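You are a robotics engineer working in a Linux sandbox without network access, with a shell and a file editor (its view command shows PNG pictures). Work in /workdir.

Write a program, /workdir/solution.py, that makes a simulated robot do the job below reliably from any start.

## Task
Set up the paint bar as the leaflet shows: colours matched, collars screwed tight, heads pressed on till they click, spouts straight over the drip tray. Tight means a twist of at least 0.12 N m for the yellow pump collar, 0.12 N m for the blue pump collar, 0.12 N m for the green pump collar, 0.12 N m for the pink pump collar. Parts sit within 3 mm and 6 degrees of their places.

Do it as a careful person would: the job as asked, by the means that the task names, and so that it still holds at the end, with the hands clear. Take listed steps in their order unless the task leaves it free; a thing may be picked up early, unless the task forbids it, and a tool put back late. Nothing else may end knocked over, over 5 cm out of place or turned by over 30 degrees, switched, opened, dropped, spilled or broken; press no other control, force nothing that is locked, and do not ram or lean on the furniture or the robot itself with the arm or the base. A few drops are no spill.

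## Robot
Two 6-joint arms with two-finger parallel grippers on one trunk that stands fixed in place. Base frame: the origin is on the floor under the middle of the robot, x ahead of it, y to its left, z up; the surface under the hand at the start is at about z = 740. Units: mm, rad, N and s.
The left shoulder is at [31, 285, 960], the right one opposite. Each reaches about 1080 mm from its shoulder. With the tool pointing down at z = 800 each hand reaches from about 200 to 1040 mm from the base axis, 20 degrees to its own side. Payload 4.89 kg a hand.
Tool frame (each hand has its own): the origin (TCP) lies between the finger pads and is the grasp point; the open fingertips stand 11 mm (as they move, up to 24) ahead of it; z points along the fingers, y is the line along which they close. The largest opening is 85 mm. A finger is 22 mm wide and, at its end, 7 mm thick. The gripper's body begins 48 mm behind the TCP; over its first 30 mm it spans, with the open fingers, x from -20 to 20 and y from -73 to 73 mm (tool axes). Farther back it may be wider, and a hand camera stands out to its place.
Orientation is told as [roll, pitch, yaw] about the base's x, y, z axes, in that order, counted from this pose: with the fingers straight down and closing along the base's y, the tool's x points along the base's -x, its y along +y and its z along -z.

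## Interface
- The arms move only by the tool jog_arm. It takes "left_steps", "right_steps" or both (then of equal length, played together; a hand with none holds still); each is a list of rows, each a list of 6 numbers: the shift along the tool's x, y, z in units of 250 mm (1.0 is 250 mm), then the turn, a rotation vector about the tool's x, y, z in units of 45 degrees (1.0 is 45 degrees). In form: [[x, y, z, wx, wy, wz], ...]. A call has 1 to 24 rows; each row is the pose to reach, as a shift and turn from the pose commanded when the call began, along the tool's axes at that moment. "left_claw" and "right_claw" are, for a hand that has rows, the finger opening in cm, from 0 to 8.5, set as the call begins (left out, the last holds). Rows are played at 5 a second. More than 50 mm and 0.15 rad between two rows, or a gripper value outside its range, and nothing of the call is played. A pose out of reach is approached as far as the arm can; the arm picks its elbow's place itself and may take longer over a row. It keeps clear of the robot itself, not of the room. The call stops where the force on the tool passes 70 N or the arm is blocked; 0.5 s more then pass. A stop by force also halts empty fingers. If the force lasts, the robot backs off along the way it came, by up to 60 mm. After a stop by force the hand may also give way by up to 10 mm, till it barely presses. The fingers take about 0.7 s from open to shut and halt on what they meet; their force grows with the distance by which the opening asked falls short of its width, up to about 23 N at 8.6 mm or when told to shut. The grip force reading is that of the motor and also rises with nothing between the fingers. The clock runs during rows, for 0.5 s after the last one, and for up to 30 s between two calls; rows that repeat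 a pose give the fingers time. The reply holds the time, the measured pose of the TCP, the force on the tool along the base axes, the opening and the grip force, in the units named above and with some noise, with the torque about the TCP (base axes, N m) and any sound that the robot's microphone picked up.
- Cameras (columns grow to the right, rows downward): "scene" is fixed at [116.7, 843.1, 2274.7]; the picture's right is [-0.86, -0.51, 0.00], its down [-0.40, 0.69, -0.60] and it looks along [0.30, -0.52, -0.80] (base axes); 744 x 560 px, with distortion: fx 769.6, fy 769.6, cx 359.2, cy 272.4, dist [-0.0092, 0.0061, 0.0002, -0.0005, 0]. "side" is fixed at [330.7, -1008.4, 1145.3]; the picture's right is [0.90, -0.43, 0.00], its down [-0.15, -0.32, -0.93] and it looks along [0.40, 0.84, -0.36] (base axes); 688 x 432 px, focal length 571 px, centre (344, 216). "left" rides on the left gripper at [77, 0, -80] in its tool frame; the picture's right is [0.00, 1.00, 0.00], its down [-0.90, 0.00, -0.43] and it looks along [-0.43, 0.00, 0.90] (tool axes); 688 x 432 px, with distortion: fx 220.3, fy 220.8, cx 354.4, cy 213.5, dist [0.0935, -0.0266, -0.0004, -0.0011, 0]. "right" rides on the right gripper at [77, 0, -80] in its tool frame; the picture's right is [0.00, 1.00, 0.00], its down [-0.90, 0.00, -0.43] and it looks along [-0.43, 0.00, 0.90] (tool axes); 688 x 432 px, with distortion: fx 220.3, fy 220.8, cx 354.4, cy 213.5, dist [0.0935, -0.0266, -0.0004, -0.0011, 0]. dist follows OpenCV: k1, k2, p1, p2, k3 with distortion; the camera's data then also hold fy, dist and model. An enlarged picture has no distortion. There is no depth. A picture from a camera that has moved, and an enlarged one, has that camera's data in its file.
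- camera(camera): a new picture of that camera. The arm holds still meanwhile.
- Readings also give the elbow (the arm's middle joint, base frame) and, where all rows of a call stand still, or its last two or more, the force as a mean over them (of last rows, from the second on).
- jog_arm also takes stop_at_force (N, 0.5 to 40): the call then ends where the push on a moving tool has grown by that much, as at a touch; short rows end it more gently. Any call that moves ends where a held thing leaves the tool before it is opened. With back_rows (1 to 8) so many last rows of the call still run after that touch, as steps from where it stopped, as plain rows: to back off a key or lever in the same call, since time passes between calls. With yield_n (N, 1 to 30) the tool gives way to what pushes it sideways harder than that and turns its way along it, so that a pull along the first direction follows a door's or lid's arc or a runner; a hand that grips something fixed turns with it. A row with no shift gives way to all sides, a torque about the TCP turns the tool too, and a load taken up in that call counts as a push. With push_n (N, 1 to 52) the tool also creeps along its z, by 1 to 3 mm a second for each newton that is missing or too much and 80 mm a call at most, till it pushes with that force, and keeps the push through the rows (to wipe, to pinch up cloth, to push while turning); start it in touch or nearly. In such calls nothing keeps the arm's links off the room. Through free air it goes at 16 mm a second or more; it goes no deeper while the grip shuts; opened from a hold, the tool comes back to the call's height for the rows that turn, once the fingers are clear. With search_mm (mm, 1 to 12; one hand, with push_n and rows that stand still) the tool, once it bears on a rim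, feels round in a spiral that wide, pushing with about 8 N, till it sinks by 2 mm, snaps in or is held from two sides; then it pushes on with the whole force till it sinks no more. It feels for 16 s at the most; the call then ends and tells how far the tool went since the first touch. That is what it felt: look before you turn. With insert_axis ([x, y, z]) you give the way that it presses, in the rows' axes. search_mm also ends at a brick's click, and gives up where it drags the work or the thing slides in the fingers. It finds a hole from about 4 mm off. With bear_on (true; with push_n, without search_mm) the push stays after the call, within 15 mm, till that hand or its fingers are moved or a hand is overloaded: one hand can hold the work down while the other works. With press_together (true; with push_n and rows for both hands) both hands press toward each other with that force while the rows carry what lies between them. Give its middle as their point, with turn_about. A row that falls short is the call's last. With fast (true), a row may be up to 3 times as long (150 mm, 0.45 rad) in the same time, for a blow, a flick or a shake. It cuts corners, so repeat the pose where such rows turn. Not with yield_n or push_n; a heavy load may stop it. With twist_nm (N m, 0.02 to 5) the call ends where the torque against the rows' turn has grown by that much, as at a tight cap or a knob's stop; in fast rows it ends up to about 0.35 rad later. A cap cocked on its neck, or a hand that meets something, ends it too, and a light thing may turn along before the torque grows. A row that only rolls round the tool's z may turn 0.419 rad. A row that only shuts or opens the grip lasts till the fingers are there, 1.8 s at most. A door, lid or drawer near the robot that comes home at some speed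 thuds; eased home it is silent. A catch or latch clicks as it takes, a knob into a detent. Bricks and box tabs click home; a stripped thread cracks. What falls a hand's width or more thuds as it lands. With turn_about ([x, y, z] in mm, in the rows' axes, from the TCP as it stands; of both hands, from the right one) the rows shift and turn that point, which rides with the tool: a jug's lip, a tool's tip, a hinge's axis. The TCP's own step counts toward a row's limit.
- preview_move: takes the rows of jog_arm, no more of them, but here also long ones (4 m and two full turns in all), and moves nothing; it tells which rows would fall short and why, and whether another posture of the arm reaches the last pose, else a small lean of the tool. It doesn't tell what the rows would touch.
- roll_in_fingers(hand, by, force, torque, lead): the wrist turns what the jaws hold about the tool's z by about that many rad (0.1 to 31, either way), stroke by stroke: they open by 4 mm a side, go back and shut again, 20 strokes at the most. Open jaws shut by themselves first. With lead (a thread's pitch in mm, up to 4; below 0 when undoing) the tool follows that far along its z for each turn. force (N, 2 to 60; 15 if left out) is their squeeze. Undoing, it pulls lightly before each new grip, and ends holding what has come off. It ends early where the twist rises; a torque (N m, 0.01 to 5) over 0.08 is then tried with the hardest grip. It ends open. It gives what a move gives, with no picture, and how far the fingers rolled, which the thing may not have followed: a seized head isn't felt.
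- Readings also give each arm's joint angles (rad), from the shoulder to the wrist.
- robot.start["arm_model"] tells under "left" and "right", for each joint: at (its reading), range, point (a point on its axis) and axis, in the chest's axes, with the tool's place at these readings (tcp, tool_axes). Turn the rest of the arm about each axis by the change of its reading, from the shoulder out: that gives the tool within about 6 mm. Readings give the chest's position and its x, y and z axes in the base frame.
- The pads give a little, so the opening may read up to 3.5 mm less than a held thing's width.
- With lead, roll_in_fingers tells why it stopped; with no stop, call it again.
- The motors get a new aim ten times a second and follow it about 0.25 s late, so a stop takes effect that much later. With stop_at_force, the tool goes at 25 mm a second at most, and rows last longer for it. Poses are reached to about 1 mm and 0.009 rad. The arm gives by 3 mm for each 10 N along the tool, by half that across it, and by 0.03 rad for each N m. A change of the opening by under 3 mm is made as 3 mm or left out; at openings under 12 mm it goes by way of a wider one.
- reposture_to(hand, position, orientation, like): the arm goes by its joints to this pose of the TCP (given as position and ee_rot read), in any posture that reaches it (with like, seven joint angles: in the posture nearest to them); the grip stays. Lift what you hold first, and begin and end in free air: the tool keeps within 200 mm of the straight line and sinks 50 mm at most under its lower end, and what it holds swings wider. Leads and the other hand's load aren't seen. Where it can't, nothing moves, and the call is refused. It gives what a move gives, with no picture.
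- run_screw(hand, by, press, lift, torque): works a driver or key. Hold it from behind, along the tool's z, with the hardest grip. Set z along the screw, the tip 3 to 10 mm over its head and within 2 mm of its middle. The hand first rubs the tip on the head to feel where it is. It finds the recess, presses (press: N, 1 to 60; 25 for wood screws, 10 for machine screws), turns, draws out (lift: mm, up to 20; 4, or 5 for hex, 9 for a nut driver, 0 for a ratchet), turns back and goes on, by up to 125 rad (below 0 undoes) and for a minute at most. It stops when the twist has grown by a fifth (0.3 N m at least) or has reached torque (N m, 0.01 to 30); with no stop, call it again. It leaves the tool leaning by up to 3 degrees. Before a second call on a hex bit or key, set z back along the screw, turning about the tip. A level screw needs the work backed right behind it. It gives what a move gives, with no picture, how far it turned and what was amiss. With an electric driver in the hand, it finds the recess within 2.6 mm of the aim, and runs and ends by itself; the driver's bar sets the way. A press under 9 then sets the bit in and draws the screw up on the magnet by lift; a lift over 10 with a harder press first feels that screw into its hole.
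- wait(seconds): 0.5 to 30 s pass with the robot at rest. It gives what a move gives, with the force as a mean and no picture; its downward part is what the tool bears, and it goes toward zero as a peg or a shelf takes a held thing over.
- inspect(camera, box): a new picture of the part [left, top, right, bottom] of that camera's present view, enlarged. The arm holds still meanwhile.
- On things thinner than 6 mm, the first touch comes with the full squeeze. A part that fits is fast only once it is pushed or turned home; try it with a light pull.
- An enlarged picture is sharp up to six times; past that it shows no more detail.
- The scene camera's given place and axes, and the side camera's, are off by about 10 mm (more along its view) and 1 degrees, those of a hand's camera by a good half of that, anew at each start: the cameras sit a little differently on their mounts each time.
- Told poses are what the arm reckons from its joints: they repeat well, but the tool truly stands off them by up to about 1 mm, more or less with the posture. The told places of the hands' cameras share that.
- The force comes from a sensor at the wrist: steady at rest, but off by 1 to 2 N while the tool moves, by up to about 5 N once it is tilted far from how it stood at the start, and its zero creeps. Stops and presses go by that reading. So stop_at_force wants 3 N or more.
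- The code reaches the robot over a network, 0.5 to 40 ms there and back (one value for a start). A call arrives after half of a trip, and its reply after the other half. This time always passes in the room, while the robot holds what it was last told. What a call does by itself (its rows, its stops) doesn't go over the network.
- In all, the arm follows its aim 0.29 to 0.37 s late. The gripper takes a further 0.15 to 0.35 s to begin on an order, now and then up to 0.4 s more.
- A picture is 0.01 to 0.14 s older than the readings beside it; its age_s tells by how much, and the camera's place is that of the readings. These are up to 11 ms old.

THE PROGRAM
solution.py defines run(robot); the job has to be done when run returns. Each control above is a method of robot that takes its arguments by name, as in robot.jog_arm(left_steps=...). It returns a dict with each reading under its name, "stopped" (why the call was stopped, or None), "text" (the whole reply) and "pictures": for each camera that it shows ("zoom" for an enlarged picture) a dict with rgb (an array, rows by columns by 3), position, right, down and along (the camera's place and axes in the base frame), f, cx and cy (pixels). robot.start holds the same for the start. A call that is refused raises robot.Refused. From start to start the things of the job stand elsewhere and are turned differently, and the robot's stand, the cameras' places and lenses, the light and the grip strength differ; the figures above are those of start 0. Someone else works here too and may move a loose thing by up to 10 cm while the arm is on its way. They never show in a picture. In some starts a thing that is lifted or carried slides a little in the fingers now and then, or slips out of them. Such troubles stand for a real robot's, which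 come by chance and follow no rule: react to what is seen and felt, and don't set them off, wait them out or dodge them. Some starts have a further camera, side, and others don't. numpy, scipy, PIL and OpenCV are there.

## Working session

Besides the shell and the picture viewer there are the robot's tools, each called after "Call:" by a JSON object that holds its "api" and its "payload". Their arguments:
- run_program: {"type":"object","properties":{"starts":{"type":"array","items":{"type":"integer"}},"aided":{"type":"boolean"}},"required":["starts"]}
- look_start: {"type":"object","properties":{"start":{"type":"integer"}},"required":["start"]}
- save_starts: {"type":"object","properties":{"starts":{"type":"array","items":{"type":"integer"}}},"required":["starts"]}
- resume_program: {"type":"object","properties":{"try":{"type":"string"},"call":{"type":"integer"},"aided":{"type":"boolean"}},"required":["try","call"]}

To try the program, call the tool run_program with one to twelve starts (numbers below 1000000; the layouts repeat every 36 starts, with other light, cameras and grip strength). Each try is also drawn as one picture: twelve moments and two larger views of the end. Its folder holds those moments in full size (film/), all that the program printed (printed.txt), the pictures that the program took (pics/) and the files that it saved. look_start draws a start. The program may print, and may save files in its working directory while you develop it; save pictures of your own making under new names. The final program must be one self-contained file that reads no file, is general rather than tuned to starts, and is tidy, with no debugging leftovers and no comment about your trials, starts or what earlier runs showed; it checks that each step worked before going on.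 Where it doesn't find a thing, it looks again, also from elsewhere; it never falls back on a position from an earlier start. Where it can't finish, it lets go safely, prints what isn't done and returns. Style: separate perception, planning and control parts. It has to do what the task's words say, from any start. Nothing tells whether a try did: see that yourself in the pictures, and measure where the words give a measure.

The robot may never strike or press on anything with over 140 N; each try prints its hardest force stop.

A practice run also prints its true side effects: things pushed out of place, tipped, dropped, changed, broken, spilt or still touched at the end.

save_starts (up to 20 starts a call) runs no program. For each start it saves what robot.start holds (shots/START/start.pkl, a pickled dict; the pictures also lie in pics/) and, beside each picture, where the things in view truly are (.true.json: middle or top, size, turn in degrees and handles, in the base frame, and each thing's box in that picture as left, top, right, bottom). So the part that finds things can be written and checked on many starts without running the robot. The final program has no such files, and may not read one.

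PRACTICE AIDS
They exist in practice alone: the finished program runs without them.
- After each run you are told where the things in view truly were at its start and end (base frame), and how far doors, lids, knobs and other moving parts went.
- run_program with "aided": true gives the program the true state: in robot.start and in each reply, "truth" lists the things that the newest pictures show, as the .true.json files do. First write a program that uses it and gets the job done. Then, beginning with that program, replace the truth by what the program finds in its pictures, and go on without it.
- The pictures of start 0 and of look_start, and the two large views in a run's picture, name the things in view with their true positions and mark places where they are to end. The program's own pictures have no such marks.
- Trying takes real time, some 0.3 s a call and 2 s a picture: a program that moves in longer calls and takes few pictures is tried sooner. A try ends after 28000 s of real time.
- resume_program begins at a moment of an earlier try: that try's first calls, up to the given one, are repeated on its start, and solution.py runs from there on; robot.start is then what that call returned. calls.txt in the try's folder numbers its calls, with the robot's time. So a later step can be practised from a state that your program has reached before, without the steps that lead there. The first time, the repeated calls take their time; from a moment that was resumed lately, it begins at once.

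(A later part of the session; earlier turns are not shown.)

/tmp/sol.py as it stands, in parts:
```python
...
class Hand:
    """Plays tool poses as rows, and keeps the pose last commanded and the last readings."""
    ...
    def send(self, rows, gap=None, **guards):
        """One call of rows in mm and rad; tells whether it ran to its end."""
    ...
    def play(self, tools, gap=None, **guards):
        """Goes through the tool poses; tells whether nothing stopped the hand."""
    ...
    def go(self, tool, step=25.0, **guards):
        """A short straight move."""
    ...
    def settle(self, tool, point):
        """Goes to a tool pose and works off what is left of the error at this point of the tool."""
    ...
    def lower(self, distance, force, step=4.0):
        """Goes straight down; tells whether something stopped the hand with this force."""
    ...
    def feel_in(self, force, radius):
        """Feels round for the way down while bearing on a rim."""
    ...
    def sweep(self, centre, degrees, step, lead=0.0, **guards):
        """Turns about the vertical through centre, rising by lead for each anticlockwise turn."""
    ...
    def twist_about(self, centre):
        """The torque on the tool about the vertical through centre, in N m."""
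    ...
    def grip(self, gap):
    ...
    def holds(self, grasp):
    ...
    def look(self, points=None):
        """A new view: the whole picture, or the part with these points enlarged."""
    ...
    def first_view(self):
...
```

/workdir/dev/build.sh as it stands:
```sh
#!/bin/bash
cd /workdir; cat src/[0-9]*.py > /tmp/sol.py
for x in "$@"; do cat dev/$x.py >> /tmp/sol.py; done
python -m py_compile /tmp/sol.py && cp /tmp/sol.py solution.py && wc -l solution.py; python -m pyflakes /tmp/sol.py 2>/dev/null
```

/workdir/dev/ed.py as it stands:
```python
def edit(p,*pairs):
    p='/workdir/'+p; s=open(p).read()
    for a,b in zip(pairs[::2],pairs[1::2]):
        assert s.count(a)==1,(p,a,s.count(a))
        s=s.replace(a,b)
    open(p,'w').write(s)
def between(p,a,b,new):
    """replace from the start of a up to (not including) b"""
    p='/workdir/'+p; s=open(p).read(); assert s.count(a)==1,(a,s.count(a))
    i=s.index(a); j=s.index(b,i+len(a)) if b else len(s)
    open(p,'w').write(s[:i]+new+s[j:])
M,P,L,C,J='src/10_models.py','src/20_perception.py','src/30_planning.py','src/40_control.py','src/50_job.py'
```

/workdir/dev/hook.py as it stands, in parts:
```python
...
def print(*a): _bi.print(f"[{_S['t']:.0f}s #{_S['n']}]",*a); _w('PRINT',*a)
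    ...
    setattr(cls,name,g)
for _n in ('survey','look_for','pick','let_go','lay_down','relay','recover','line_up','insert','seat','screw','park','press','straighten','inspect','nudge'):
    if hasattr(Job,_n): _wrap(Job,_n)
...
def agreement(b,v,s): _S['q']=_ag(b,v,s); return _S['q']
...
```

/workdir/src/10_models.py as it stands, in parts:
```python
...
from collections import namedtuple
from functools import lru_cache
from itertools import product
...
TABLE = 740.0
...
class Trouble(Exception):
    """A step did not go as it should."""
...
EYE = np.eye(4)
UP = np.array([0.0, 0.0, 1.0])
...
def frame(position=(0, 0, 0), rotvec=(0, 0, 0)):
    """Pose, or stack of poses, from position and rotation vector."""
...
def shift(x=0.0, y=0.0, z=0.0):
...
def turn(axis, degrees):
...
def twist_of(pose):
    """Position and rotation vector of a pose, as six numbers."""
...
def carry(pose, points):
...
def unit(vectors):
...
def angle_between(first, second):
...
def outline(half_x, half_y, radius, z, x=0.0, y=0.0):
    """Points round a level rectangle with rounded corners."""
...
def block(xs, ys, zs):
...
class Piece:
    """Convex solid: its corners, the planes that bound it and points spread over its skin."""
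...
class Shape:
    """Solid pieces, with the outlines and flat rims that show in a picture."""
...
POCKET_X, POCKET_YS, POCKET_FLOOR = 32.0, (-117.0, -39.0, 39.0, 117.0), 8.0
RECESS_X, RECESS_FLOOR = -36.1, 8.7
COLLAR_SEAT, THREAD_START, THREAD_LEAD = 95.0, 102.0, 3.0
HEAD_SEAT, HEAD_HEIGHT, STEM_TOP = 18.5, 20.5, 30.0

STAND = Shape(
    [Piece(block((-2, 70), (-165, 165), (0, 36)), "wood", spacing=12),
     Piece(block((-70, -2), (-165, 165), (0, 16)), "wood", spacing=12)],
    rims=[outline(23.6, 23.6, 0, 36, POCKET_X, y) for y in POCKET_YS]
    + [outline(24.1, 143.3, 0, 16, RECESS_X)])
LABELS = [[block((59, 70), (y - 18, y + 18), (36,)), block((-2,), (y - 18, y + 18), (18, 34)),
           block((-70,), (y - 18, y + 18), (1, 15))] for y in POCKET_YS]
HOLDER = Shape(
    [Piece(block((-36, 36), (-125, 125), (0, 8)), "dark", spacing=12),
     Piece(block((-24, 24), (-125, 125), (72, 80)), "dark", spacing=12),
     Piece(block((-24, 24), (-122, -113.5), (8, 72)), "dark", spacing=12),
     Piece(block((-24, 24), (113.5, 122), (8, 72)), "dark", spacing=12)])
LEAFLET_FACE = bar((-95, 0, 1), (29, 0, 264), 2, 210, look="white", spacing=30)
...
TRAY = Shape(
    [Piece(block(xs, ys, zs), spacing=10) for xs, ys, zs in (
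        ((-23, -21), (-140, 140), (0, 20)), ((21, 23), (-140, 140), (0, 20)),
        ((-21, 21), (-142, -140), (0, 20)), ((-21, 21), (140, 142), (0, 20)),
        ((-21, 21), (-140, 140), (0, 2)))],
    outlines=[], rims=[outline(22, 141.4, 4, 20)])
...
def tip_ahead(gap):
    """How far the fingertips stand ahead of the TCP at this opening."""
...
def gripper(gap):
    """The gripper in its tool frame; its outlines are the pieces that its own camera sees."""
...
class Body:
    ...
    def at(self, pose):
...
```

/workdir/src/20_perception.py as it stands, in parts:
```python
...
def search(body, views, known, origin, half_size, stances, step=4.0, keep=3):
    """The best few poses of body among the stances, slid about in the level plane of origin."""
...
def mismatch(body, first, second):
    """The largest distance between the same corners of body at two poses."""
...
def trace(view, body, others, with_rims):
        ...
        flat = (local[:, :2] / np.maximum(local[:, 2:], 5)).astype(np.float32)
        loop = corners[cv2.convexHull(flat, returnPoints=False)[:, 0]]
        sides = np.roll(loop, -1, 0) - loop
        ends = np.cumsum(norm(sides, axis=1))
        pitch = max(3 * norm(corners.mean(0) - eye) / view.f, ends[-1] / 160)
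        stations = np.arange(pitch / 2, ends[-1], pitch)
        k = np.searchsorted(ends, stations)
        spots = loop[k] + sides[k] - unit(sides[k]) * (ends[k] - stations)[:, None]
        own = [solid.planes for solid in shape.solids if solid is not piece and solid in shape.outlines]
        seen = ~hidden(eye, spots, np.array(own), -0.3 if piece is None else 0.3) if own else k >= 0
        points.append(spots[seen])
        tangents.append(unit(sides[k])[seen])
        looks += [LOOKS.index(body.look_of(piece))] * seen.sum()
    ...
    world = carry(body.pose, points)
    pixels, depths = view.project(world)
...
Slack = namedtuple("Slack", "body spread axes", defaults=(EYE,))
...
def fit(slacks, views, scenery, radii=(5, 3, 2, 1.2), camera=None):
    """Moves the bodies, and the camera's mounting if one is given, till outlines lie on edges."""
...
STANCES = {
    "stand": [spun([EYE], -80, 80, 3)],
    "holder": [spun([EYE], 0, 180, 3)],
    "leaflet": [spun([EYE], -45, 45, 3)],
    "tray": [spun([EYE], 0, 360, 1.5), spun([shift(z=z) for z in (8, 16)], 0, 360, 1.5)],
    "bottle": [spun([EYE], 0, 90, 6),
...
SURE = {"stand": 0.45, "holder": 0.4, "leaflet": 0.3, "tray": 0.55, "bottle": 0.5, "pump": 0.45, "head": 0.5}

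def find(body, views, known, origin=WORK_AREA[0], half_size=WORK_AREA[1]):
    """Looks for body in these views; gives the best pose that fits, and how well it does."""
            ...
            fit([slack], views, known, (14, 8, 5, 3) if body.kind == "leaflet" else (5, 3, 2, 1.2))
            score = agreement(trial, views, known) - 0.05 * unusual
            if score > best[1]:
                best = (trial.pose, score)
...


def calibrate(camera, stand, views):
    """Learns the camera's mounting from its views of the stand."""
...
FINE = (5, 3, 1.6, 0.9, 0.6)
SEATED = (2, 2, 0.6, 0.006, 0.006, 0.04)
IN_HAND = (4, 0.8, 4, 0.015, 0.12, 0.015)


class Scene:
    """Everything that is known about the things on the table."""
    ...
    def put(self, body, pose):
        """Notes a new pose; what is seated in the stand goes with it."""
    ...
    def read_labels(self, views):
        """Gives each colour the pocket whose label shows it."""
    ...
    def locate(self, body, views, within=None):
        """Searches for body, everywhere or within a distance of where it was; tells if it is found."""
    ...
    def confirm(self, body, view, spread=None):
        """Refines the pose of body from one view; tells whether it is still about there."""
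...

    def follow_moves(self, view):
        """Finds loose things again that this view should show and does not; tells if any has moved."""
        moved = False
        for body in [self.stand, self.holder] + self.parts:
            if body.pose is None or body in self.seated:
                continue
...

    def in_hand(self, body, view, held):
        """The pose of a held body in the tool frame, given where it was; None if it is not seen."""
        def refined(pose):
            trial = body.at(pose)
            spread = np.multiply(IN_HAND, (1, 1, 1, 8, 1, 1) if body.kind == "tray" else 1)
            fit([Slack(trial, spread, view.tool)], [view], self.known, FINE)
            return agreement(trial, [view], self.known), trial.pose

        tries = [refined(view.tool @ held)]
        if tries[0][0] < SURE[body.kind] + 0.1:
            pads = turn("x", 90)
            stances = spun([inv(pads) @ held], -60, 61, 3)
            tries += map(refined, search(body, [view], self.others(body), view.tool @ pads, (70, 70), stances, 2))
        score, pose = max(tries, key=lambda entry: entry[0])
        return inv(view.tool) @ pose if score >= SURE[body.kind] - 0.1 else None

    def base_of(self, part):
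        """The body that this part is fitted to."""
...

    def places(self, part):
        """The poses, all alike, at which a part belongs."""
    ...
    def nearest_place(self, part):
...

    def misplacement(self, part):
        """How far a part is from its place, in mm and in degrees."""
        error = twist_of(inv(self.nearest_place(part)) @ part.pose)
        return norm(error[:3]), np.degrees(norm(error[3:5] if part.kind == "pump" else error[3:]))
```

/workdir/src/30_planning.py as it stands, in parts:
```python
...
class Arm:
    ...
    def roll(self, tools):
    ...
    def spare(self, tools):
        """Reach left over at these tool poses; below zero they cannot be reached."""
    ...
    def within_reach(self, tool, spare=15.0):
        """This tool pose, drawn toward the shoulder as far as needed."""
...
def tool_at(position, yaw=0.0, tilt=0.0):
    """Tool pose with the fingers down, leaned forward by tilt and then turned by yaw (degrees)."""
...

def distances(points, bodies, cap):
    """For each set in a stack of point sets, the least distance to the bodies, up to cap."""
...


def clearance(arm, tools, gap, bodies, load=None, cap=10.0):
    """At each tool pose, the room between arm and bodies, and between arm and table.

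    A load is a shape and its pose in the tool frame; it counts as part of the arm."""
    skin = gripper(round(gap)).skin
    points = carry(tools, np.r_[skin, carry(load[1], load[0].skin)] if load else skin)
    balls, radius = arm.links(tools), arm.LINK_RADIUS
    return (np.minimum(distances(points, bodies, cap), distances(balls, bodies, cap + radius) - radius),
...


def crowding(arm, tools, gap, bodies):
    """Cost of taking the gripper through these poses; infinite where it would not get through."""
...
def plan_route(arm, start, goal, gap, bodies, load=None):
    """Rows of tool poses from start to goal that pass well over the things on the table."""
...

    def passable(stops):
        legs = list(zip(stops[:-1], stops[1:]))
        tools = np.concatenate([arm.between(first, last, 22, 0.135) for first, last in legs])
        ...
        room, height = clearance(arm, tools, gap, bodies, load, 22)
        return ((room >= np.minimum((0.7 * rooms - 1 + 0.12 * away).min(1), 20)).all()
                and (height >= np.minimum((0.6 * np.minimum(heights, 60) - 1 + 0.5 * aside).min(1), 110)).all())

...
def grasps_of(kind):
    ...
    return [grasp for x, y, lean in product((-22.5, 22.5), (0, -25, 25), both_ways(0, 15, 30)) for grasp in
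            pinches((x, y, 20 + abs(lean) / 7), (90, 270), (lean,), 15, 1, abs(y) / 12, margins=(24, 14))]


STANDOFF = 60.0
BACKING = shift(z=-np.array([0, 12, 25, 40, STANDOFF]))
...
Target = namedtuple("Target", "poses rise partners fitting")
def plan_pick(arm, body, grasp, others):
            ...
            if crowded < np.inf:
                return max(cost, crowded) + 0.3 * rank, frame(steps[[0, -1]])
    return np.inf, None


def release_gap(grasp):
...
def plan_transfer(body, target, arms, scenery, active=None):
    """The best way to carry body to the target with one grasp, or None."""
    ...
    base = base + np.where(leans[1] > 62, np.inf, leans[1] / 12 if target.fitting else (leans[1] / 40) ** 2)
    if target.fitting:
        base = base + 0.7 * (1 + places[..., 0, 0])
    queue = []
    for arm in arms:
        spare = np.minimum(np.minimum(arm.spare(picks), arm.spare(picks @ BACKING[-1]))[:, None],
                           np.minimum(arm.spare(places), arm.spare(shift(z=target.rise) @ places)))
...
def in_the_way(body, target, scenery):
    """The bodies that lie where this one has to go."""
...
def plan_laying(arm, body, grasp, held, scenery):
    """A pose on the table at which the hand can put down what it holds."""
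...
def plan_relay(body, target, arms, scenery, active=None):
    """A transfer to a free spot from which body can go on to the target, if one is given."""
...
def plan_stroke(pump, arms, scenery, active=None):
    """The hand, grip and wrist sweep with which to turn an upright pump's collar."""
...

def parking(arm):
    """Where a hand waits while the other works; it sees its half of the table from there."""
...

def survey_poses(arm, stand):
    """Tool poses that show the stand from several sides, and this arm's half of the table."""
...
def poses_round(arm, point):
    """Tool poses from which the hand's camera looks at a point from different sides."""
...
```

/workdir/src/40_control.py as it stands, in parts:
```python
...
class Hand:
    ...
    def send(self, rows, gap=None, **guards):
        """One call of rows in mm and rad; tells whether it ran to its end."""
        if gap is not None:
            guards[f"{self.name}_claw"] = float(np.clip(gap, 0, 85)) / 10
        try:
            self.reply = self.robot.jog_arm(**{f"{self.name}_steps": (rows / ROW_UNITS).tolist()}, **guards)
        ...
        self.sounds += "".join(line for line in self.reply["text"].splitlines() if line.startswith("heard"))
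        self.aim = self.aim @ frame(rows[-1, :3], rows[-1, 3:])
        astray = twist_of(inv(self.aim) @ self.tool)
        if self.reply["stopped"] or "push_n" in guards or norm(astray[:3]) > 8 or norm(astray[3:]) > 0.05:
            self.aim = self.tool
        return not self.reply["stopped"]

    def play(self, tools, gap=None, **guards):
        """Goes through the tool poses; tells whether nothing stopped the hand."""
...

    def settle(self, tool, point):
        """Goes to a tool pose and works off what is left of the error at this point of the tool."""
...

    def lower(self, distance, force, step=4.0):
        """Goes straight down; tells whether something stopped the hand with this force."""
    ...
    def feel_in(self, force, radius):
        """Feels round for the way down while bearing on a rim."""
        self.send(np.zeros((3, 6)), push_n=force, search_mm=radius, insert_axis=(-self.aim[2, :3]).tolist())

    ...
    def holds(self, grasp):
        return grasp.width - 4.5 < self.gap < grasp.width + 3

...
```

```bash
cd /workdir && python - <<'EOF'
exec(open('dev/ed.py').read())
# ---------------- models
between(M,'STAND = Shape(','LABELS =','''STAND = Shape(
    [Piece(block(xs, ys, zs), spacing=20) for xs, ys, zs in (
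        ((-70, 70), (-165, 165), (0, POCKET_FLOOR)),
        ((-70, -60.2), (-165, 165), (0, 16)), ((-12, -2), (-165, 165), (0, 16)),
        ((-70, -2), (-165, -143.3), (0, 16)), ((-70, -2), (143.3, 165), (0, 16)),
        ((-2, 8.4), (-165, 165), (0, 36)), ((55.6, 70), (-165, 165), (0, 36)),
        *(((-2, 70), (max(y - 15.4, -165), min(y + 15.4, 165)), (0, 36)) for y in range(-156, 157, 78)))],
    outlines=[Piece(block((-2, 70), (-165, 165), (0, 36)), "wood"),
              Piece(block((-70, -2), (-165, 165), (0, 16)), "wood")],
    rims=[outline(23.6, 23.6, 0, 36, POCKET_X, y) for y in POCKET_YS]
    + [outline(24.1, 143.3, 0, 16, RECESS_X)])
''')
s=open('src/30_planning.py').read(); i=s.index('def distances('); j=s.index('def clearance(')
dist=s[i:j]; open('src/30_planning.py','w').write(s[:i]+s[j:])
open('src/10_models.py','a').write('\n\n'+dist.rstrip()+'\n')
# ---------------- perception
edit(P,'''        own = [solid.planes for solid in shape.solids if solid is not piece and solid in shape.outlines]
''','''        own = [other.planes for other in shape.outlines if other is not piece]
''',
'''def find(body, views, known,''','''def misfit(body, others):
    """How far body hangs in the air, or how deep it lies in the table or in another thing."""
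    skin = carry(body.pose, body.shape.skin)
    solid = [other for other in others if other.colour is None or other.colour != body.colour]
    touching = min(distances(skin[None], others, 20)[0], skin[:, 2].min() - TABLE)
    return max(touching, -distances(skin[None], solid, 20)[0], TABLE - skin[:, 2].min())


def find(body, views, known,''',
'''            score = agreement(trial, views, known) - 0.05 * unusual
''','''            score = agreement(trial, views, known) - 0.05 * unusual - 0.03 * max(misfit(trial, known) - 2, 0)
''')
between(P,'''    def in_hand(self''','''    def base_of(''','''    def in_hand(self, body, view, held):
        """The pose of a held body in the tool frame, given where it was; None if it is not seen."""
        def refined(slip, radii=FINE):
            trial = body.at(view.tool @ slip @ held)
            fit([Slack(trial, TRAY_IN_HAND if body is self.tray else IN_HAND, view.tool)], [view], self.known, radii)
            return agreement(trial, [view], self.known), trial.pose

        tries = [refined(EYE)]
        if tries[0][0] < SURE[body.kind] + 0.2:
            pads = held[:3, 3] * (1, 0, 1) if body.kind in ("pump", "head") else UP * 12
            for x, z, angle in product((0, -12, 12), range(0, 41, 10), (0, -20, 20)):
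                score, pose = refined(frame(pads + (x, 0, z)) @ turn("y", angle) @ frame(-pads), (8,) + FINE)
                tries.append((score - 0.06, pose))
        score, pose = max(tries, key=lambda entry: entry[0])
        return inv(view.tool) @ pose if score >= SURE[body.kind] - 0.1 else None

''')
edit(P,'''IN_HAND = (4, 0.8, 4, 0.015, 0.12, 0.015)
''','''JUST_PUT = (2, 2, 3, 0.04, 0.04, 0.1)
IN_HAND = (4, 0.8, 4, 0.015, 0.12, 0.015)
TRAY_IN_HAND = (0.3, 0.3, 1, 0.004, 0.004, 0.004)
''')
between(P,'''    def misplacement(self''',None,'''    def misplacement(self, part):
        """How far a part is beside its place and above it, in mm, and how it leans and is turned, in degrees."""
        error = twist_of(inv(self.nearest_place(part)) @ part.pose)
        lean = angle_between(part.pose[:3, 2], UP)
        return norm(error[:2]), error[2], lean, 0.0 if part.kind == "pump" else np.degrees(abs(error[5]))

    def note_seating(self, part):
        """Notes and tells whether a part stands at its place, so that it need not be carried again."""
        base = self.base_of(part)
        limits = {"pump": (6, 17, 25, 180), "head": (4, 10.5, 15, 180)}.get(part.kind, (2.4, 2.6, 4, 4))
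        seated = (base is self.stand or base in self.seated) and (np.abs(self.misplacement(part)) <= limits).all()
        self.seated = [other for other in self.seated if other is not part] + [part] * bool(seated)
        return seated

    def when_finished(self):
        """The bodies as they will stand once the job is done."""
        future = Scene()
        future.pockets = self.pockets
        for name in ("stand", "room", "leaflet", "holder"):
            getattr(future, name).pose = getattr(self, name).pose
        for part in future.parts:
            part.pose = future.places(part)[0]
        return future.known
''')
# ---------------- planning
edit(L,'''    A load is a shape and its pose in the tool frame; it counts as part of the arm."""
    skin = gripper(round(gap)).skin
    points = carry(tools, np.r_[skin, carry(load[1], load[0].skin)] if load else skin)
''','''    A load is a set of points in the tool frame; it counts as part of the arm."""
    skin = gripper(round(gap)).skin
    points = carry(tools, skin if load is None else np.r_[skin, load])
''',
'''np.minimum((0.7 * rooms - 1 + 0.12 * away).min(1), 20)''','''np.minimum((leeway(rooms) + 0.12 * away).min(1), 20)''',
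'''np.minimum((0.6 * np.minimum(heights, 60) - 1 + 0.5 * aside).min(1), 110)''','''np.minimum((leeway(heights) + 0.5 * aside).min(1), 110)''',
'''    def passable(stops):
''','''    def leeway(values):
        return np.minimum(values, 0.65 * np.minimum(values, 60)) - 1

    def passable(stops):
''',
'''    if target.fitting:
        base = base + 0.7 * (1 + places[..., 0, 0])
''','''    if target.fitting:
        base = base + 0.7 * (1 + places[..., 0, 0])
    for failed in body.failed_grasps:
        base = base + 5 * (norm((picks - failed) * (40, 40, 40, 1), axis=(1, 2)) < 25)[:, None]
''',
'''def parking(arm):''','''def plan_press(head, arms, scenery, active=None):
    """An arm, and a tool pose at which its shut fingertips touch the middle of the head's top."""
    others = [other for other in scenery if other.name != head.name]
    options = []
    for arm, yaw, lean in product(arms, range(0, 360, 30), (0, 15, 30, 45)):
        tip = shift(-11 * np.sign(lean), 0, -tip_ahead(0))
        tool = tool_at(carry(head.pose, UP * HEAD_HEIGHT)[0], yaw, lean) @ tip
        cost = crowding(arm, shift(z=np.array([-10, 0, 25])) @ tool, 0, others)
        options.append((cost + lean / 10 + abs(arm.roll(tool)) / 3 + 1.5 * (arm is not active), arm, tool))
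    cost, arm, tool = min(options, key=lambda entry: entry[0])
    if cost == np.inf:
        raise Trouble(f"no hand can press on the {head.name}")
    return arm, tool


def overhead(arm, body):
    """Tool poses from which the hand's camera sees both ends of a long body alike, best first."""
    yaw = np.degrees(np.arctan2(body.pose[1, 0], body.pose[0, 0]))
    tools = [arm.within_reach(tool_at((*body.pose[:2, 3], TABLE + 200), yaw + half) @ shift(-25))
             for half in (0, 180)]
    return sorted(tools, key=lambda tool: abs(arm.roll(tool)))


def parking(arm):''')
# ---------------- control
between(C,'''        self.aim = self.aim @ frame(rows[-1''','''    def play(''','''        self.aim = self.aim @ frame(rows[-1, :3], rows[-1, 3:])
        astray = twist_of(inv(self.aim) @ self.tool)
        lost = self.reply["stopped"] or "push_n" in guards or norm(astray[:3]) > 3 or norm(astray[3:]) > 0.03
        self.aim = self.tool if lost else self.aim @ frame(astray[:3] / 2, astray[3:] / 3)
        return not self.reply["stopped"]

''')
between(C,'''    def settle(self''','''    def lower(self''','')
edit(C,'''        return grasp.width - 4.5 < self.gap < grasp.width + 3''','''        return max(grasp.width - 4.5, 1.5) < self.gap < grasp.width + 3''',
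'''        """One call of rows in mm and rad; tells whether it ran to its end."""''',
'''        """One call of rows in mm and rad; tells whether it ran to its end.

        Rows count from the commanded pose, which is never told: it is tracked here, and drawn
        toward the measured pose, which scatters round it."""''')
edit(L,'(lean,), 15, 1, abs(y) / 12, margins=(24, 14))','(lean,), 13, 2.5, abs(y) / 12, margins=(22, 13))')
EOF
cat > src/50_job.py <<'EOF'


# ======================================================================================
# The job
# ======================================================================================

# For each kind of part: how high above its place it first meets what takes it, how high it is
# when the hand may let go, and from how far above the meeting the hand has its first look.
MEETING = {"bottle": 36 - POCKET_FLOOR, "tray": 16 - RECESS_FLOOR, "pump": 109 - COLLAR_SEAT + 6,
           "head": STEM_TOP - HEAD_SEAT}
ENTERED = {"bottle": 4.0, "tray": np.inf, "pump": 16.0, "head": 9.2}
OVERVIEW = {"bottle": 42, "tray": 30, "pump": 82, "head": 25}
TIGHT = 0.16
ATTEMPTS = 6


class Moved(Trouble):
    """Things are not where the plan had them; nothing has gone wrong."""


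class Job:
    def __init__(self, robot):
        self.hands = [Hand(robot, name) for name in ("left", "right")]
        self.arms = [hand.arm for hand in self.hands]
        self.scene = Scene()
        self.hand = None
        self.load = None
        self.missing = set()
        self.finished = set()

    # ---- getting about -----------------------------------------------------------------

    @property
    def active(self):
        return self.hand and self.hand.arm

    def use(self, arm):
        """Makes this arm the working one, with the other parked."""
        if self.active not in (None, arm):
            self.park()
        self.hand = self.hands[self.arms.index(arm)]
        return self.hand

    def park(self):
        self.travel(parking(self.hand.arm), 85)
        self.hand = None

    def travel(self, tool, gap=None):
        """Takes the working hand, with what it holds, over the things to a tool pose."""
        hand, (body, _, held) = self.hand, self.load or (None, None, None)
        load = body and carry(held, body.shape.skin)
        if body and body.kind == "bottle":
            load = np.r_[load, load - 25 * tool[2, :3]]
        route = plan_route(hand.arm, hand.aim, tool, max(gap or 0, hand.gap), self.scene.others(body), load)
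        arrived = hand.play(route, gap)
        if body:
            body.pose = hand.tool @ held
        if not arrived:
            raise Trouble(f"the {hand.name} hand was stopped on its way: {hand.reply['stopped']}")

    def back_off(self, distance=STANDOFF):
        """Draws the open hand away from what it stands at."""
        hand, shares = self.hand, np.linspace(0.1, 1, 5)[:, None]
        back = -hand.aim[:3, 2]
        ways = [frame(shares * distance * way) @ hand.aim for way in (back, unit(back + UP), UP)]
        rooms = [clearance(hand.arm, way, hand.gap, self.scene.known, cap=4)[0].min()
                 + min(hand.arm.spare(way).min(), 0) for way in ways]
        hand.go(ways[int(np.argmax(np.round(rooms)))][-1])

    # ---- finding things ----------------------------------------------------------------

    def views_from(self, arm, tools, points=None):
        """Yields a view from each of these tool poses that the hand can get to."""
        self.use(arm)
        for tool in tools:
            if arm.spare(tool) > 0 and min(map(min, clearance(arm, tool[None], 85, self.scene.known, cap=30))) > 20:
                self.travel(tool, 85)
                yield self.hand.look(points)

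    def survey(self):
        """Finds the stand, learns both cameras' mountings on it, and finds everything else."""
        scene, views = self.scene, [hand.first_view() for hand in self.hands]
        for hand in self.hands:
            hand.play(hand.arm.between(hand.aim, parking(hand.arm)))
            views.append(hand.look())
        middle = [tool_at((x, 0, TABLE + 360), 0, 12) for x in (500, 620, 400)]
        more = self.views_from(self.arms[0], middle)
        while not (poses := search(scene.stand, views, [], shift(760, 0, TABLE), (320, 320), STANCES["stand"][0])):
            views.append(next(more, None))
            if views[-1] is None:
                raise Trouble("the stand is not to be seen")
        scene.stand.pose = poses[0]
        scene.room.pose = frame(poses[0][:3, 3])
        for hand in reversed(self.hands):
            views += self.views_from(hand.arm, survey_poses(hand.arm, scene.stand))
            if calibrate(hand.camera, scene.stand, views) < SURE["stand"]:
                raise Trouble(f"the {hand.name} camera's views of the stand do not agree")
        scene.read_labels(views)
        for body in [scene.leaflet, scene.holder] + scene.parts:
            if not scene.locate(body, views) and body in scene.parts:
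                self.missing.add(body)

    def look_for(self, body):
        """Looks for a body: first round where it was, then all over the table."""
        scene, views = self.scene, []
        last = scene.holder.pose if body.pose is None else body.pose
        rounds = [(arm, survey_poses(arm, scene.stand) + [parking(arm)]) for arm in self.arms]
        if last is not None:
            arm = max(self.arms, key=lambda arm: arm.side * last[1, 3] + 150 * (arm is self.active))
            rounds = [(arm, poses_round(arm, np.r_[last[:2, 3], TABLE]))] + rounds[::arm.side]
        for arm, tools in rounds:
            for view in self.views_from(arm, tools):
                views.append(view)
                scene.follow_moves(view, body)
                if len(views) > 1 and scene.locate(body, views):
                    self.missing.discard(body)
                    scene.note_seating(body)
                    return
        raise Trouble(f"the {body.name} is not to be seen")

    def look_over(self, tray):
        """A view that shows the whole tray from above."""
        view = next(self.views_from(self.active, overhead(self.active, tray), carry(tray.pose, 1.25 * TRAY.box)), None)
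        return view or self.hand.look()

    def find_again(self, body, view):
        """Checks in this view that things lie where the plan has them."""
        scene, planned = self.scene, body.pose
        if not (scene.confirm(body, view) or scene.locate(body, [view], 140)):
            self.missing.add(body)
            raise Moved(f"the {body.name} is gone")
        if scene.follow_moves(view, body) or mismatch(body, planned, body.pose) > 7:
            raise Moved(f"something has moved at the {body.name}")

    # ---- picking up and putting down ---------------------------------------------------

    def take(self, body, plan):
        """Looks at a body from close by, and shuts the fingers on it."""
        grasp, hand = plan.grasp, self.use(plan.arm)
        if body.kind == "tray":
            self.find_again(body, self.look_over(body))
        self.travel(body.pose @ grasp.tool @ BACKING[-1], grasp.opening)
        self.find_again(body, hand.look())
        tool = body.pose @ grasp.tool
        body.failed_grasps.append(tool)
        hand.go(tool @ shift(z=-40))
        if not hand.go(tool, 5, stop_at_force=6) and norm(hand.tool[:3, 3] - tool[:3, 3]) > 3:
            raise Trouble(f"the fingers met something at the {body.name}")
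        hand.grip(0)
        if not hand.holds(grasp):
            raise Trouble(f"the fingers missed the {body.name}")
        body.failed_grasps.pop()
        self.load = (body, grasp, inv(grasp.tool))

    def pick(self, body, plan):
        self.take(body, plan)
        if not self.hand.play(plan.exit @ self.hand.aim):
            raise Trouble(f"the {body.name} did not come along")
        body.pose = self.hand.tool @ self.load[2]
        self.check_grip()

    def let_go(self):
        body, grasp, held = self.load
        self.scene.put(body, self.hand.tool @ held)
        self.load = None
        self.hand.grip(release_gap(grasp))
        self.back_off()

    def check_grip(self):
        if not self.hand.holds(self.load[1]):
            raise Trouble(f"the {self.load[0].name} has slipped out")

    def check_load(self, points):
        """Looks at the held body and notes how it sits in the fingers; gives the view."""
        body, grasp, held = self.load
        self.check_grip()
        view = self.hand.look(np.r_[carry(self.hand.tool @ held, body.shape.box), points])
        held = self.scene.in_hand(body, view, held)
        if held is None:
            raise Trouble(f"the {body.name} is not to be seen in the hand")
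        self.load, body.pose = (body, grasp, held), view.tool @ held
        return view

    def lay_down(self, pose):
        """Puts the held body down on the table at this pose."""
        body, _, held = self.load
        self.travel(shift(z=50) @ pose @ inv(held))
        self.check_load(carry(pose, body.shape.box))
        tool = shift(z=20) @ pose @ inv(self.load[2])
        if self.hand.arm.spare(tool) > 0 and angle_between(tool[:3, 2], -UP) < 62:
            self.hand.go(tool)
        self.hand.lower(60, 3.5)
        self.let_go()

    def relay(self, body, plan):
        """Carries a body to a spot where it is easier to take."""
        self.pick(body, plan)
        self.lay_down(plan.goal)

    def recover(self, body):
        """After trouble: empties the hand safely, draws it back and marks the body as unplaced."""
        hand = self.hand
        if self.load and hand.holds(self.load[1]) and body not in self.scene.seated:
            try:
                hand.go(hand.arm.within_reach(shift(z=MEETING[body.kind] + OVERVIEW[body.kind]) @ hand.aim, 2))
                self.lay_down(plan_laying(hand.arm, *self.load, self.scene.known))
            except Trouble as trouble:
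                print(trouble)
        if self.load and hand.holds(self.load[1]):
            hand.lower(max((carry(hand.tool @ self.load[2], body.shape.box)[:, 2] - TABLE).min(), 0) + 10, 3.5)
            self.let_go()
        elif hand:
            if self.load:
                body.pose = hand.tool @ self.load[2]
            self.load = None
            hand.grip(max(hand.gap + 12, 25))
            self.back_off()
        self.missing.add(body)

    # ---- putting parts in their places -------------------------------------------------

    def target(self, part):
        scene, height = self.scene, THREAD_START - COLLAR_SEAT if part.kind == "pump" else 0
        rise = MEETING[part.kind] + OVERVIEW[part.kind] - height
        return Target(shift(z=height) @ scene.places(part), rise, (scene.stand, scene.base_of(part)), True)

    def check_base(self, base, view):
        """Notes where the stand, or a part that is seated in it, now is."""
        scene = self.scene
        spread = None if base is scene.stand else SEATED
        if not scene.confirm(base, view, spread):
            view = self.hand.look()
            if not (scene.confirm(scene.stand, view) or scene.locate(scene.stand, [view], 140)):
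                raise Trouble("the stand is not where it was")
            if not scene.confirm(base, view, spread):
                raise Trouble(f"the {base.name} is not where it was")

    def line_up(self, part, height):
        """Looks at the held part and its place, and holds it this high straight above."""
        scene, hand = self.scene, self.hand
        size = {"bottle": (62, 62), "tray": (50, 170)}.get(part.kind, (32, 32))
        for _ in range(3):
            surroundings = block(*[(-half, half) for half in size], (-12, 28))
            self.check_base(scene.base_of(part), self.check_load(carry(scene.nearest_place(part), surroundings)))
            tool = shift(z=height) @ scene.nearest_place(part) @ inv(self.load[2])
            if hand.arm.spare(tool) < 0 or angle_between(tool[:3, 2], -UP) > 66:
                raise Trouble(f"the {part.name} has turned too far in the fingers")
            drop = hand.aim[2, 3] - tool[2, 3]
            if mismatch(part, part.pose, shift(z=drop) @ tool @ self.load[2]) < 20:
                break
            self.travel(shift(z=max(drop, OVERVIEW[part.kind])) @ tool)
        hand.go(shift(z=max(drop, 0)) @ tool)
        if drop > 2 and not hand.go(tool, 5, stop_at_force=6) and self.height_of(part) > height + 3:
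            raise Trouble(f"the {part.name} met something on its way down")
        part.pose = hand.tool @ self.load[2]

    def height_of(self, part):
        """How far the held part is above its place."""
        return (self.hand.tool @ self.load[2])[2, 3] - self.scene.nearest_place(part)[2, 3]

    def insert(self, part):
        """Lowers the held part into what takes it."""
        hand, meeting = self.hand, MEETING[part.kind]
        if part.kind in ("pump", "head"):
            self.line_up(part, meeting + 6)
        for attempt in range(3):
            self.line_up(part, meeting + 3)
            hand.lower(meeting + 7, 4.5, 3)
            if attempt and self.height_of(part) > meeting - 2:
                hand.feel_in(9, 3)
            if meeting - 2 >= self.height_of(part) > ENTERED[part.kind]:
                hand.lower(self.height_of(part) + 4, 9, 3)
            self.check_grip()
            if self.height_of(part) <= ENTERED[part.kind]:
                return
            hand.go(shift(z=meeting + 4 - self.height_of(part)) @ hand.aim)
        raise Trouble(f"the {part.name} does not go in")

    def check_seat(self, part):
        """Looks whether a part that has been let go stands at its place."""
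        scene = self.scene
        view = self.look_over(part) if part.kind == "tray" else self.hand.look()
        scene.confirm(scene.stand, view)
        if not (scene.confirm(part, view, JUST_PUT) and scene.note_seating(part)):
            self.missing.add(part)
            raise Moved(f"the {part.name} is not seen at its place")

    def seat(self, part, plan):
        """Carries a part to its place and leaves it there."""
        self.pick(part, plan)
        self.travel(shift(z=self.target(part).rise) @ plan.goal @ plan.grasp.tool)
        self.insert(part)
        if part.kind == "head":
            self.hand.lower(self.height_of(part) + 7, 17, 1.5)
        self.let_go()
        self.check_seat(part)

    # ---- screwing and pressing ---------------------------------------------------------

    def screw(self, pump):
        """Runs a pump's collar down its bottle's thread and tightens it."""
        scene, bottle = self.scene, self.scene.base_of(pump)
        stroke = plan_stroke(pump, self.arms, scene.known, self.active)
        if stroke is None:
            raise Trouble(f"no hand can turn the {pump.name}")
        hand, upright = self.use(stroke.arm), stroke.grip[2, 2] < -0.999
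        gripping = turn("z", stroke.start) @ stroke.grip
        self.travel(hand.arm.within_reach(frame(pump.pose[:3, 3]) @ gripping @ shift(z=-45), 1), 48)
        view = hand.look(carry(scene.nearest_place(pump), block((-45, 45), (-45, 45), (-40, 40))))
        self.check_base(bottle, view)
        if not scene.confirm(pump, view, JUST_PUT):
            raise Trouble(f"the {pump.name} is not where it was")
        seat = scene.nearest_place(pump)[:3, 3]
        height, step = pump.pose[2, 3] - seat[2], 15 if upright else 8
        push = {"push_n": 4} if upright else {"push_n": 4, "insert_axis": (-gripping[2, :3]).tolist()}
        hand.go(frame(seat + UP * (height + 22)) @ gripping)
        for _ in range(int(1500 / stroke.span) + 3):
            if not hand.go(frame(seat + UP * height) @ gripping, 5, stop_at_force=8):
                raise Trouble(f"the fingers met something at the {pump.name}")
            slack = hand.twist_about(seat)
            hand.grip(0)
            if not 28 < hand.gap < 37:
                raise Trouble(f"the fingers missed the {pump.name}")
            hand.send(np.zeros((3, 6)), **push)
            free = hand.sweep(seat, 25 - stroke.span, step, THREAD_LEAD, twist_nm=0.09, **push)
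            if not free or hand.twist_about(seat) - slack > 0.1:
                hand.sweep(seat, -25, 2.5, twist_nm=0.2)
            twist = hand.twist_about(seat) - slack
            turned = twist_of(gripping @ inv(hand.tool))[5]
            height = (hand.tool @ inv(gripping))[2, 3] - seat[2]
            pump.pose = frame(seat + UP * height)
            hand.grip(43)
            if twist > TIGHT:
                self.back_off()
                if height > 2.5:
                    raise Trouble(f"the {pump.name} is stuck above its seat")
                self.finished.add(pump)
                return
            hand.sweep(seat, (np.degrees(turned) + 10) % 360 - 10, 23 if upright else 8)
        raise Trouble(f"the {pump.name} does not get tight")

    def press(self, head):
        """Presses a head home with the shut fingertips."""
        arm, tool = plan_press(head, self.arms, self.scene.known, self.active)
        hand = self.use(arm)
        self.travel(shift(z=25) @ tool, 0)
        hand.go(shift(z=6) @ tool)
        hand.lower(28, 28, 2)
        hand.grip(0)
        self.back_off(45)
        hand.grip(60)
        head.pose = shift(z=-self.scene.misplacement(head)[1] / 2) @ head.pose
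        self.check_seat(head)

    def straighten(self, head):
        """Turns a head on its stem till the spout points straight over the tray."""
        place = self.scene.nearest_place(head)
        plan = plan_transfer(head, Target(place[None], 0, (), True), self.arms, self.scene.known, self.active)
        if plan is None:
            raise Trouble(f"no hand can turn the {head.name}")
        self.take(head, plan)
        error = np.degrees(twist_of(place @ inv(head.pose))[5])
        self.hand.sweep(head.pose[:3, 3], error, 8)
        self.let_go()
        self.check_seat(head)

    # ---- the order of the work ---------------------------------------------------------

    def finishing(self, part):
        """What a seated part still needs: a method that does it, or None."""
        if part.kind == "pump" and part not in self.finished:
            return self.screw
        if part.kind == "head":
            _, height, _, turned = self.scene.misplacement(part)
            return self.press if height > 2.5 else self.straighten if turned > 3 else None
        return None

    def done(self, part):
        return part in self.scene.seated and part not in self.missing and not self.finishing(part)

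    def next_step(self, parts):
        """The part that is easiest to go on with, and a function that does its next step."""
        scene = self.scene
        for part in parts:
            if part in self.missing:
                return part, partial(self.look_for, part)
        for part in parts:
            if part in scene.seated:
                return part, partial(self.finishing(part), part)
        blockers = {part: in_the_way(part, self.target(part), scene.known) for part in parts}
        for planner, action in ((plan_transfer, self.seat), (plan_relay, self.relay)):
            plans = [(planner(part, self.target(part), self.arms, scene.known, self.active), part)
                     for part in parts if not blockers[part]]
            plans = [entry for entry in plans if entry[0]]
            if plans:
                plan, part = min(plans, key=lambda entry: entry[0].cost)
                return part, partial(action, part, plan)
        for blocker in sum(blockers.values(), []):
            plan = blocker in scene.parts and plan_relay(blocker, None, self.arms, scene.known, self.active)
            if plan:
                return blocker, partial(self.relay, blocker, plan)
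        return None, None

    def attempt(self, part, step):
        """Does one step and clears up if it fails; tells whether it went without trouble."""
        try:
            step()
        except Moved as news:
            print(news)
        except Trouble as trouble:
            print(trouble)
            self.recover(part)
            return False
        return True

    def do_all(self, parts):
        """Works at these parts till each is done or has failed too often."""
        scene, failures = self.scene, dict.fromkeys(self.scene.parts, 0.0)
        while True:
            left = [part for part in parts if not self.done(part) and failures[part] < ATTEMPTS
                    and (scene.base_of(part) is scene.stand or self.done(scene.base_of(part)))]
            part, step = self.next_step(left) if left else (None, None)
            if part is None or failures[part] >= ATTEMPTS:
                return
            failures[part] += 0.3 if self.attempt(part, step) else 1.3

    def bring_forward(self):
        """Fetches small parts from behind the stand that would be out of reach once it is full."""
        scene, future = self.scene, self.scene.when_finished()
        for part in [*scene.pumps.values(), *scene.heads.values()]:
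            if part in self.missing or part.pose[0, 3] < scene.stand.pose[0, 3]:
                continue
            later, now = (plan_relay(part, None, self.arms, bodies, self.active) for bodies in (future, scene.known))
            if now and (not later or later.cost > now.cost + 6):
                self.attempt(part, partial(self.relay, part, now))

    def run(self):
        scene = self.scene
        self.survey()
        self.bring_forward()
        for parts in (scene.bottles.values(), scene.pumps.values(), [scene.tray], scene.heads.values()):
            self.do_all(list(parts))
        if self.hand:
            self.park()


def run(robot):
    job = Job(robot)
    try:
        job.run()
    except Trouble as trouble:
        print(trouble)
    undone = [part.name for part in job.scene.parts if not job.done(part)]
    print("Not done: " + ", ".join(undone) if undone else "The paint bar is set up.")
EOF
python - <<'EOF'
exec(open('/workdir/dev/ed.py').read())
edit(M,'from functools import lru_cache','from functools import lru_cache, partial')
edit(P,'''    def follow_moves(self, view):
        """Finds loose things again that this view should show and does not; tells if any has moved."""''','''    def follow_moves(self, view, besides):
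        """Finds other loose things again that this view should show and does not; tells if any has moved."""''',
'''            if body.pose is None or body in self.seated:''','''            if body.pose is None or body in self.seated or body is besides:''')
edit(L,'''                return max(cost, crowded) + 0.3 * rank, frame(steps[[0, -1]])''','''                return max(cost, crowded) + 0.3 * rank, frame(steps)''')
edit('dev/hook.py',"'press','straighten','inspect','nudge'","'press','straighten','inspect','nudge','bring_forward'")
EOF
dev/build.sh hook
```

```text
1858 solution.py
```

Call:
{"api": "run_program", "payload": {"starts": [3,17,25], "aided": true}}

```text
start 3: the program ran to its end; ended at 2313 s after 1154 calls; force stops 0; side effects: none; picture: runs/011_start3/film.png
truly, at the start (base frame, mm): drip tray middle [814.0, 176.0, 750.0], turned 4.0 degrees; square yellow bottle middle [849.0, 410.0, 789.0], turned 154.0 degrees; square blue bottle middle [653.0, 353.0, 789.0], turned -71.0 degrees; square green bottle middle [773.0, 290.0, 789.0], turned -94.0 degrees; square pink bottle middle [904.0, 275.0, 789.0], turned -149.0 degrees; yellow pump collar middle [770.0, -240.0, 756.0], turned -64.0 degrees; yellow pump head middle [660.0, -556.0, 750.0], turned 49.0 degrees; blue pump collar middle [609.0, -508.0, 756.0], turned -179.0 degrees; blue pump head middle [705.0, -319.0, 750.0], turned -94.0 degrees; green pump collar middle [602.0, -316.0, 756.0], turned 113.0 degrees; green pump head middle [611.0, -407.0, 750.0], turned -119.0 degrees; pink pump collar middle [845.0, -58.0, 756.0], turned -26.0 degrees; pink pump head middle [529.0, -118.0, 750.0], turned 64.0 degrees; paint bar stand middle [709.0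, -40.0, 758.0], turned -90.0 degrees; pump holder middle [799.0, -375.0, 780.0], turned -90.0 degrees
truly, at the end (base frame, mm): drip tray middle [673.0, -40.0, 759.0], turned -90.0 degrees; square yellow bottle middle [741.0, 77.0, 797.0], turned 90.0 degrees; square blue bottle middle [741.0, -1.0, 797.0], turned -89.0 degrees; square green bottle middle [741.0, -79.0, 797.0], turned -90.0 degrees; square pink bottle middle [741.0, -157.0, 797.0], turned -179.0 degrees; yellow pump collar middle [741.0, 77.0, 818.0], turned 32.0 degrees; yellow pump head middle [660.0, -556.0, 750.0], turned 49.0 degrees; blue pump collar middle [741.0, -1.0, 818.0], turned 163.0 degrees; blue pump head middle [705.0, -319.0, 750.0], turned -94.0 degrees; green pump collar middle [741.0, -79.0, 818.0], turned -128.0 degrees; green pump head middle [611.0, -407.0, 750.0], turned -119.0 degrees; pink pump collar middle [741.0, -157.0, 817.0], turned -52.0 degrees; pink pump head middle [529.0, -118.0, 750.0], turned 64.0 degrees
[292s #161] the blue pump does not get tight
[377s #202] the blue pump is not to be seen
[462s #244] the blue pump is not to be seen
[548s #286] the blue pump is not to be seen
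[638s #328] the blue pump is not to be seen
[756s #399] the green pump does not get tight
[842s #440] the green pump is not to be seen
[935s #483] the green pump is not to be seen
[1028s #526] the green pump is not to be seen
[1121s #569] the green pump is not to be seen
[1245s #644] the yellow pump does not get tight
[1342s #686] the yellow pump is not to be seen
[1436s #729] the yellow pump is not to be seen
[1527s #772] the yellow pump is not to be seen
[1620s #815] the yellow pump is not to be seen
[1770s #900] the pink pump does not get tight
[1872s #941] the pink pump is not to be seen
[1977s #984] the pink pump is not to be seen
[2081s #1027] the pink pump is not to be seen
[2184s #1070] the pink pump is not to be seen
[2221s #1092] the tray is not seen at its place
[2250s #1112] the tray is not seen at its place
[2279s #1132] the tray is not seen at its place
[2313s #1154] Not done: yellow pump, blue pump, green pump, pink pump, yellow head, blue head, green head, pink head
wall 2418 cpu 467 views 344

start 17: the program ran to its end; ended at 2249 s after 1079 calls; force stops 0; side effects: none; picture: runs/011_start17/film.png
truly, at the start (base frame, mm): drip tray middle [796.0, 142.0, 750.0], turned -100.0 degrees; square yellow bottle middle [628.0, 390.0, 789.0], turned 137.0 degrees; square blue bottle middle [449.0, 249.0, 789.0], turned 89.0 degrees; square green bottle middle [589.0, 480.0, 789.0], turned -68.0 degrees; square pink bottle middle [526.0, 114.0, 789.0], turned -87.0 degrees; yellow pump collar middle [464.0, -191.0, 756.0], turned 160.0 degrees; yellow pump head middle [644.0, -489.0, 750.0], turned -175.0 degrees; blue pump collar middle [543.0, -48.0, 756.0], turned 180.0 degrees; blue pump head middle [447.0, -449.0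, 750.0], turned 12.0 degrees; green pump collar middle [600.0, -333.0, 756.0], turned -173.0 degrees; green pump head middle [837.0, -395.0, 750.0], turned 30.0 degrees; pink pump collar middle [610.0, -238.0, 756.0], turned 153.0 degrees; pink pump head middle [486.0, -250.0, 750.0], turned -108.0 degrees; pump holder middle [732.0, -311.0, 780.0], turned -89.0 degrees; paint bar stand middle [659.0, 10.0, 758.0], turned -90.0 degrees
truly, at the end (base frame, mm): drip tray middle [623.0, 11.0, 759.0], turned 90.0 degrees; square yellow bottle middle [691.0, 127.0, 797.0], turned 90.0 degrees; square blue bottle middle [691.0, 49.0, 797.0], turned 90.0 degrees; square green bottle middle [691.0, -29.0, 797.0], turned -89.0 degrees; square pink bottle middle [691.0, -107.0, 797.0], turned -90.0 degrees; yellow pump collar middle [691.0, 127.0, 817.0], turned -22.0 degrees; yellow pump head middle [644.0, -489.0, 750.0], turned -175.0 degrees; blue pump collar middle [691.0, 49.0, 818.0], turned -95.0 degrees; blue pump head middle [447.0, -449.0, 750.0], turned 12.0 degrees; green pump collar middle [691.0, -29.0, 818.0], turned 125.0 degrees; green pump head middle [837.0, -395.0, 750.0], turned 30.0 degrees; pink pump collar middle [691.0, -107.0, 818.0], turned -83.0 degrees; pink pump head middle [486.0, -250.0, 750.0], turned -108.0 degrees; pump holder middle [732.0, -311.0, 780.0], turned -89.0 degrees
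[266s #149] the yellow pump does not get tight
[361s #190] the yellow pump is not to be seen
[458s #233] the yellow pump is not to be seen
[556s #276] the yellow pump is not to be seen
[659s #319] the yellow pump is not to be seen
[787s #392] the blue pump does not get tight
[872s #433] the blue pump is not to be seen
[959s #475] the blue pump is not to be seen
[1047s #517] the blue pump is not to be seen
[1144s #559] the blue pump is not to be seen
[1272s #632] the green pump does not get tight
[1366s #673] the green pump is not to be seen
[1458s #715] the green pump is not to be seen
[1550s #757] the green pump is not to be seen
[1642s #799] the green pump is not to be seen
[1801s #886] the pink pump does not get tight
[1901s #927] the pink pump is not to be seen
[2005s #970] the pink pump is not to be seen
[2106s #1013] the pink pump is not to be seen
[2206s #1056] the pink pump is not to be seen
[2249s #1079] Not done: yellow pump, blue pump, green pump, pink pump, yellow head, blue head, green head, pink head
wall 2363 cpu 508 views 324

start 25: the program ran to its end; ended at 2514 s after 1141 calls; force stops 0; side effects: none; picture: runs/011_start25/film.png
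truly, at the start (base frame, mm): drip tray middle [790.0, 327.0, 750.0], turned 1.0 degrees; square yellow bottle middle [951.0, 455.0, 789.0], turned -75.0 degrees; square blue bottle middle [784.0, 433.0, 789.0], turned 136.0 degrees; square green bottle middle [779.0, 599.0, 789.0], turned 124.0 degrees; square pink bottle middle [928.0, 125.0, 789.0], turned -35.0 degrees; yellow pump collar middle [745.0, -462.0, 756.0], turned -102.0 degrees; yellow pump head middle [576.0, -38.0, 750.0], turned 40.0 degrees; blue pump collar middle [997.0, -265.0, 756.0], turned -137.0 degrees; blue pump head middle [691.0, -390.0, 750.0], turned -150.0 degrees; green pump collar middle [677.0, -237.0, 756.0], turned -1.0 degrees; green pump head middle [673.0, 86.0, 750.0], turned 175.0 degrees; pink pump collar middle [680.0, -25.0, 756.0], turned 122.0 degrees; pink pump head middle [797.0, -337.0, 750.0], turned -36.0 degrees; paint bar stand middle [809.0, 110.0, 758.0], turned -90.0 degrees
truly, at the end (base frame, mm): drip tray middle [529.0, 339.0, 750.0], turned 0.0 degrees; square yellow bottle middle [841.0, 227.0, 797.0], turned -89.0 degrees; square blue bottle middle [841.0, 149.0, 797.0], turned 90.0 degrees; square green bottle middle [841.0, 71.0, 797.0], turned 90.0 degrees; square pink bottle middle [841.0, -7.0, 797.0], turned 1.0 degrees; yellow pump collar middle [841.0, 227.0, 817.0], turned -36.0 degrees; yellow pump head middle [576.0, -38.0, 750.0], turned 40.0 degrees; blue pump collar middle [841.0, 149.0, 825.0], turned 116.0 degrees; blue pump head middle [691.0, -390.0, 750.0], turned -150.0 degrees; green pump collar middle [841.0, 71.0, 818.0], turned -50.0 degrees; green pump head middle [673.0, 86.0, 750.0], turned 175.0 degrees; pink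 pump collar middle [841.0, -7.0, 818.0], turned 153.0 degrees; pink pump head middle [797.0, -337.0, 750.0], turned -36.0 degrees
[63s #32] the left hand was stopped on its way: stopped in row 4 (left hand): the held thing left the tool; the commanded pose is now the measured one
[288s #161] the pink pump does not get tight
[390s #201] the pink pump is not to be seen
[496s #243] the pink pump is not to be seen
[603s #285] the pink pump is not to be seen
[710s #327] the pink pump is not to be seen
[724s #334] something has moved at the green pump
[879s #416] the green pump does not get tight
[982s #457] the green pump is not to be seen
[1091s #499] the green pump is not to be seen
[1200s #541] the green pump is not to be seen
[1308s #583] the green pump is not to be seen
[1443s #658] the yellow pump does not get tight
[1556s #699] the yellow pump is not to be seen
[1670s #742] the yellow pump is not to be seen
[1786s #785] the yellow pump is not to be seen
[1903s #828] the yellow pump is not to be seen
[1944s #848] something has moved at the blue pump
[1984s #871] the stand is not where it was
[2084s #912] the blue pump is not to be seen
[2191s #955] the blue pump is not to be seen
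[2295s #998] the blue pump is not to be seen
[2320s #1012] the left hand was stopped on its way: stopped in row 4 (left hand): the held thing left the tool; the commanded pose is now the measured one
[2347s #1028] the left hand was stopped on its way: stopped in row 8 (left hand): the held thing left the tool; the commanded pose is now the measured one
[2384s #1052] the tray is not seen at its place
[2415s #1073] the tray is not seen at its place
[2445s #1094] the tray is not seen at its place
[2475s #1115] the tray is not seen at its place
[2496s #1130] the stand is not where it was
[2514s #1141] Not done: yellow pump, blue pump, green pump, pink pump, yellow head, blue head, green head, pink head, tray
wall 2672 cpu 656 views 349
```

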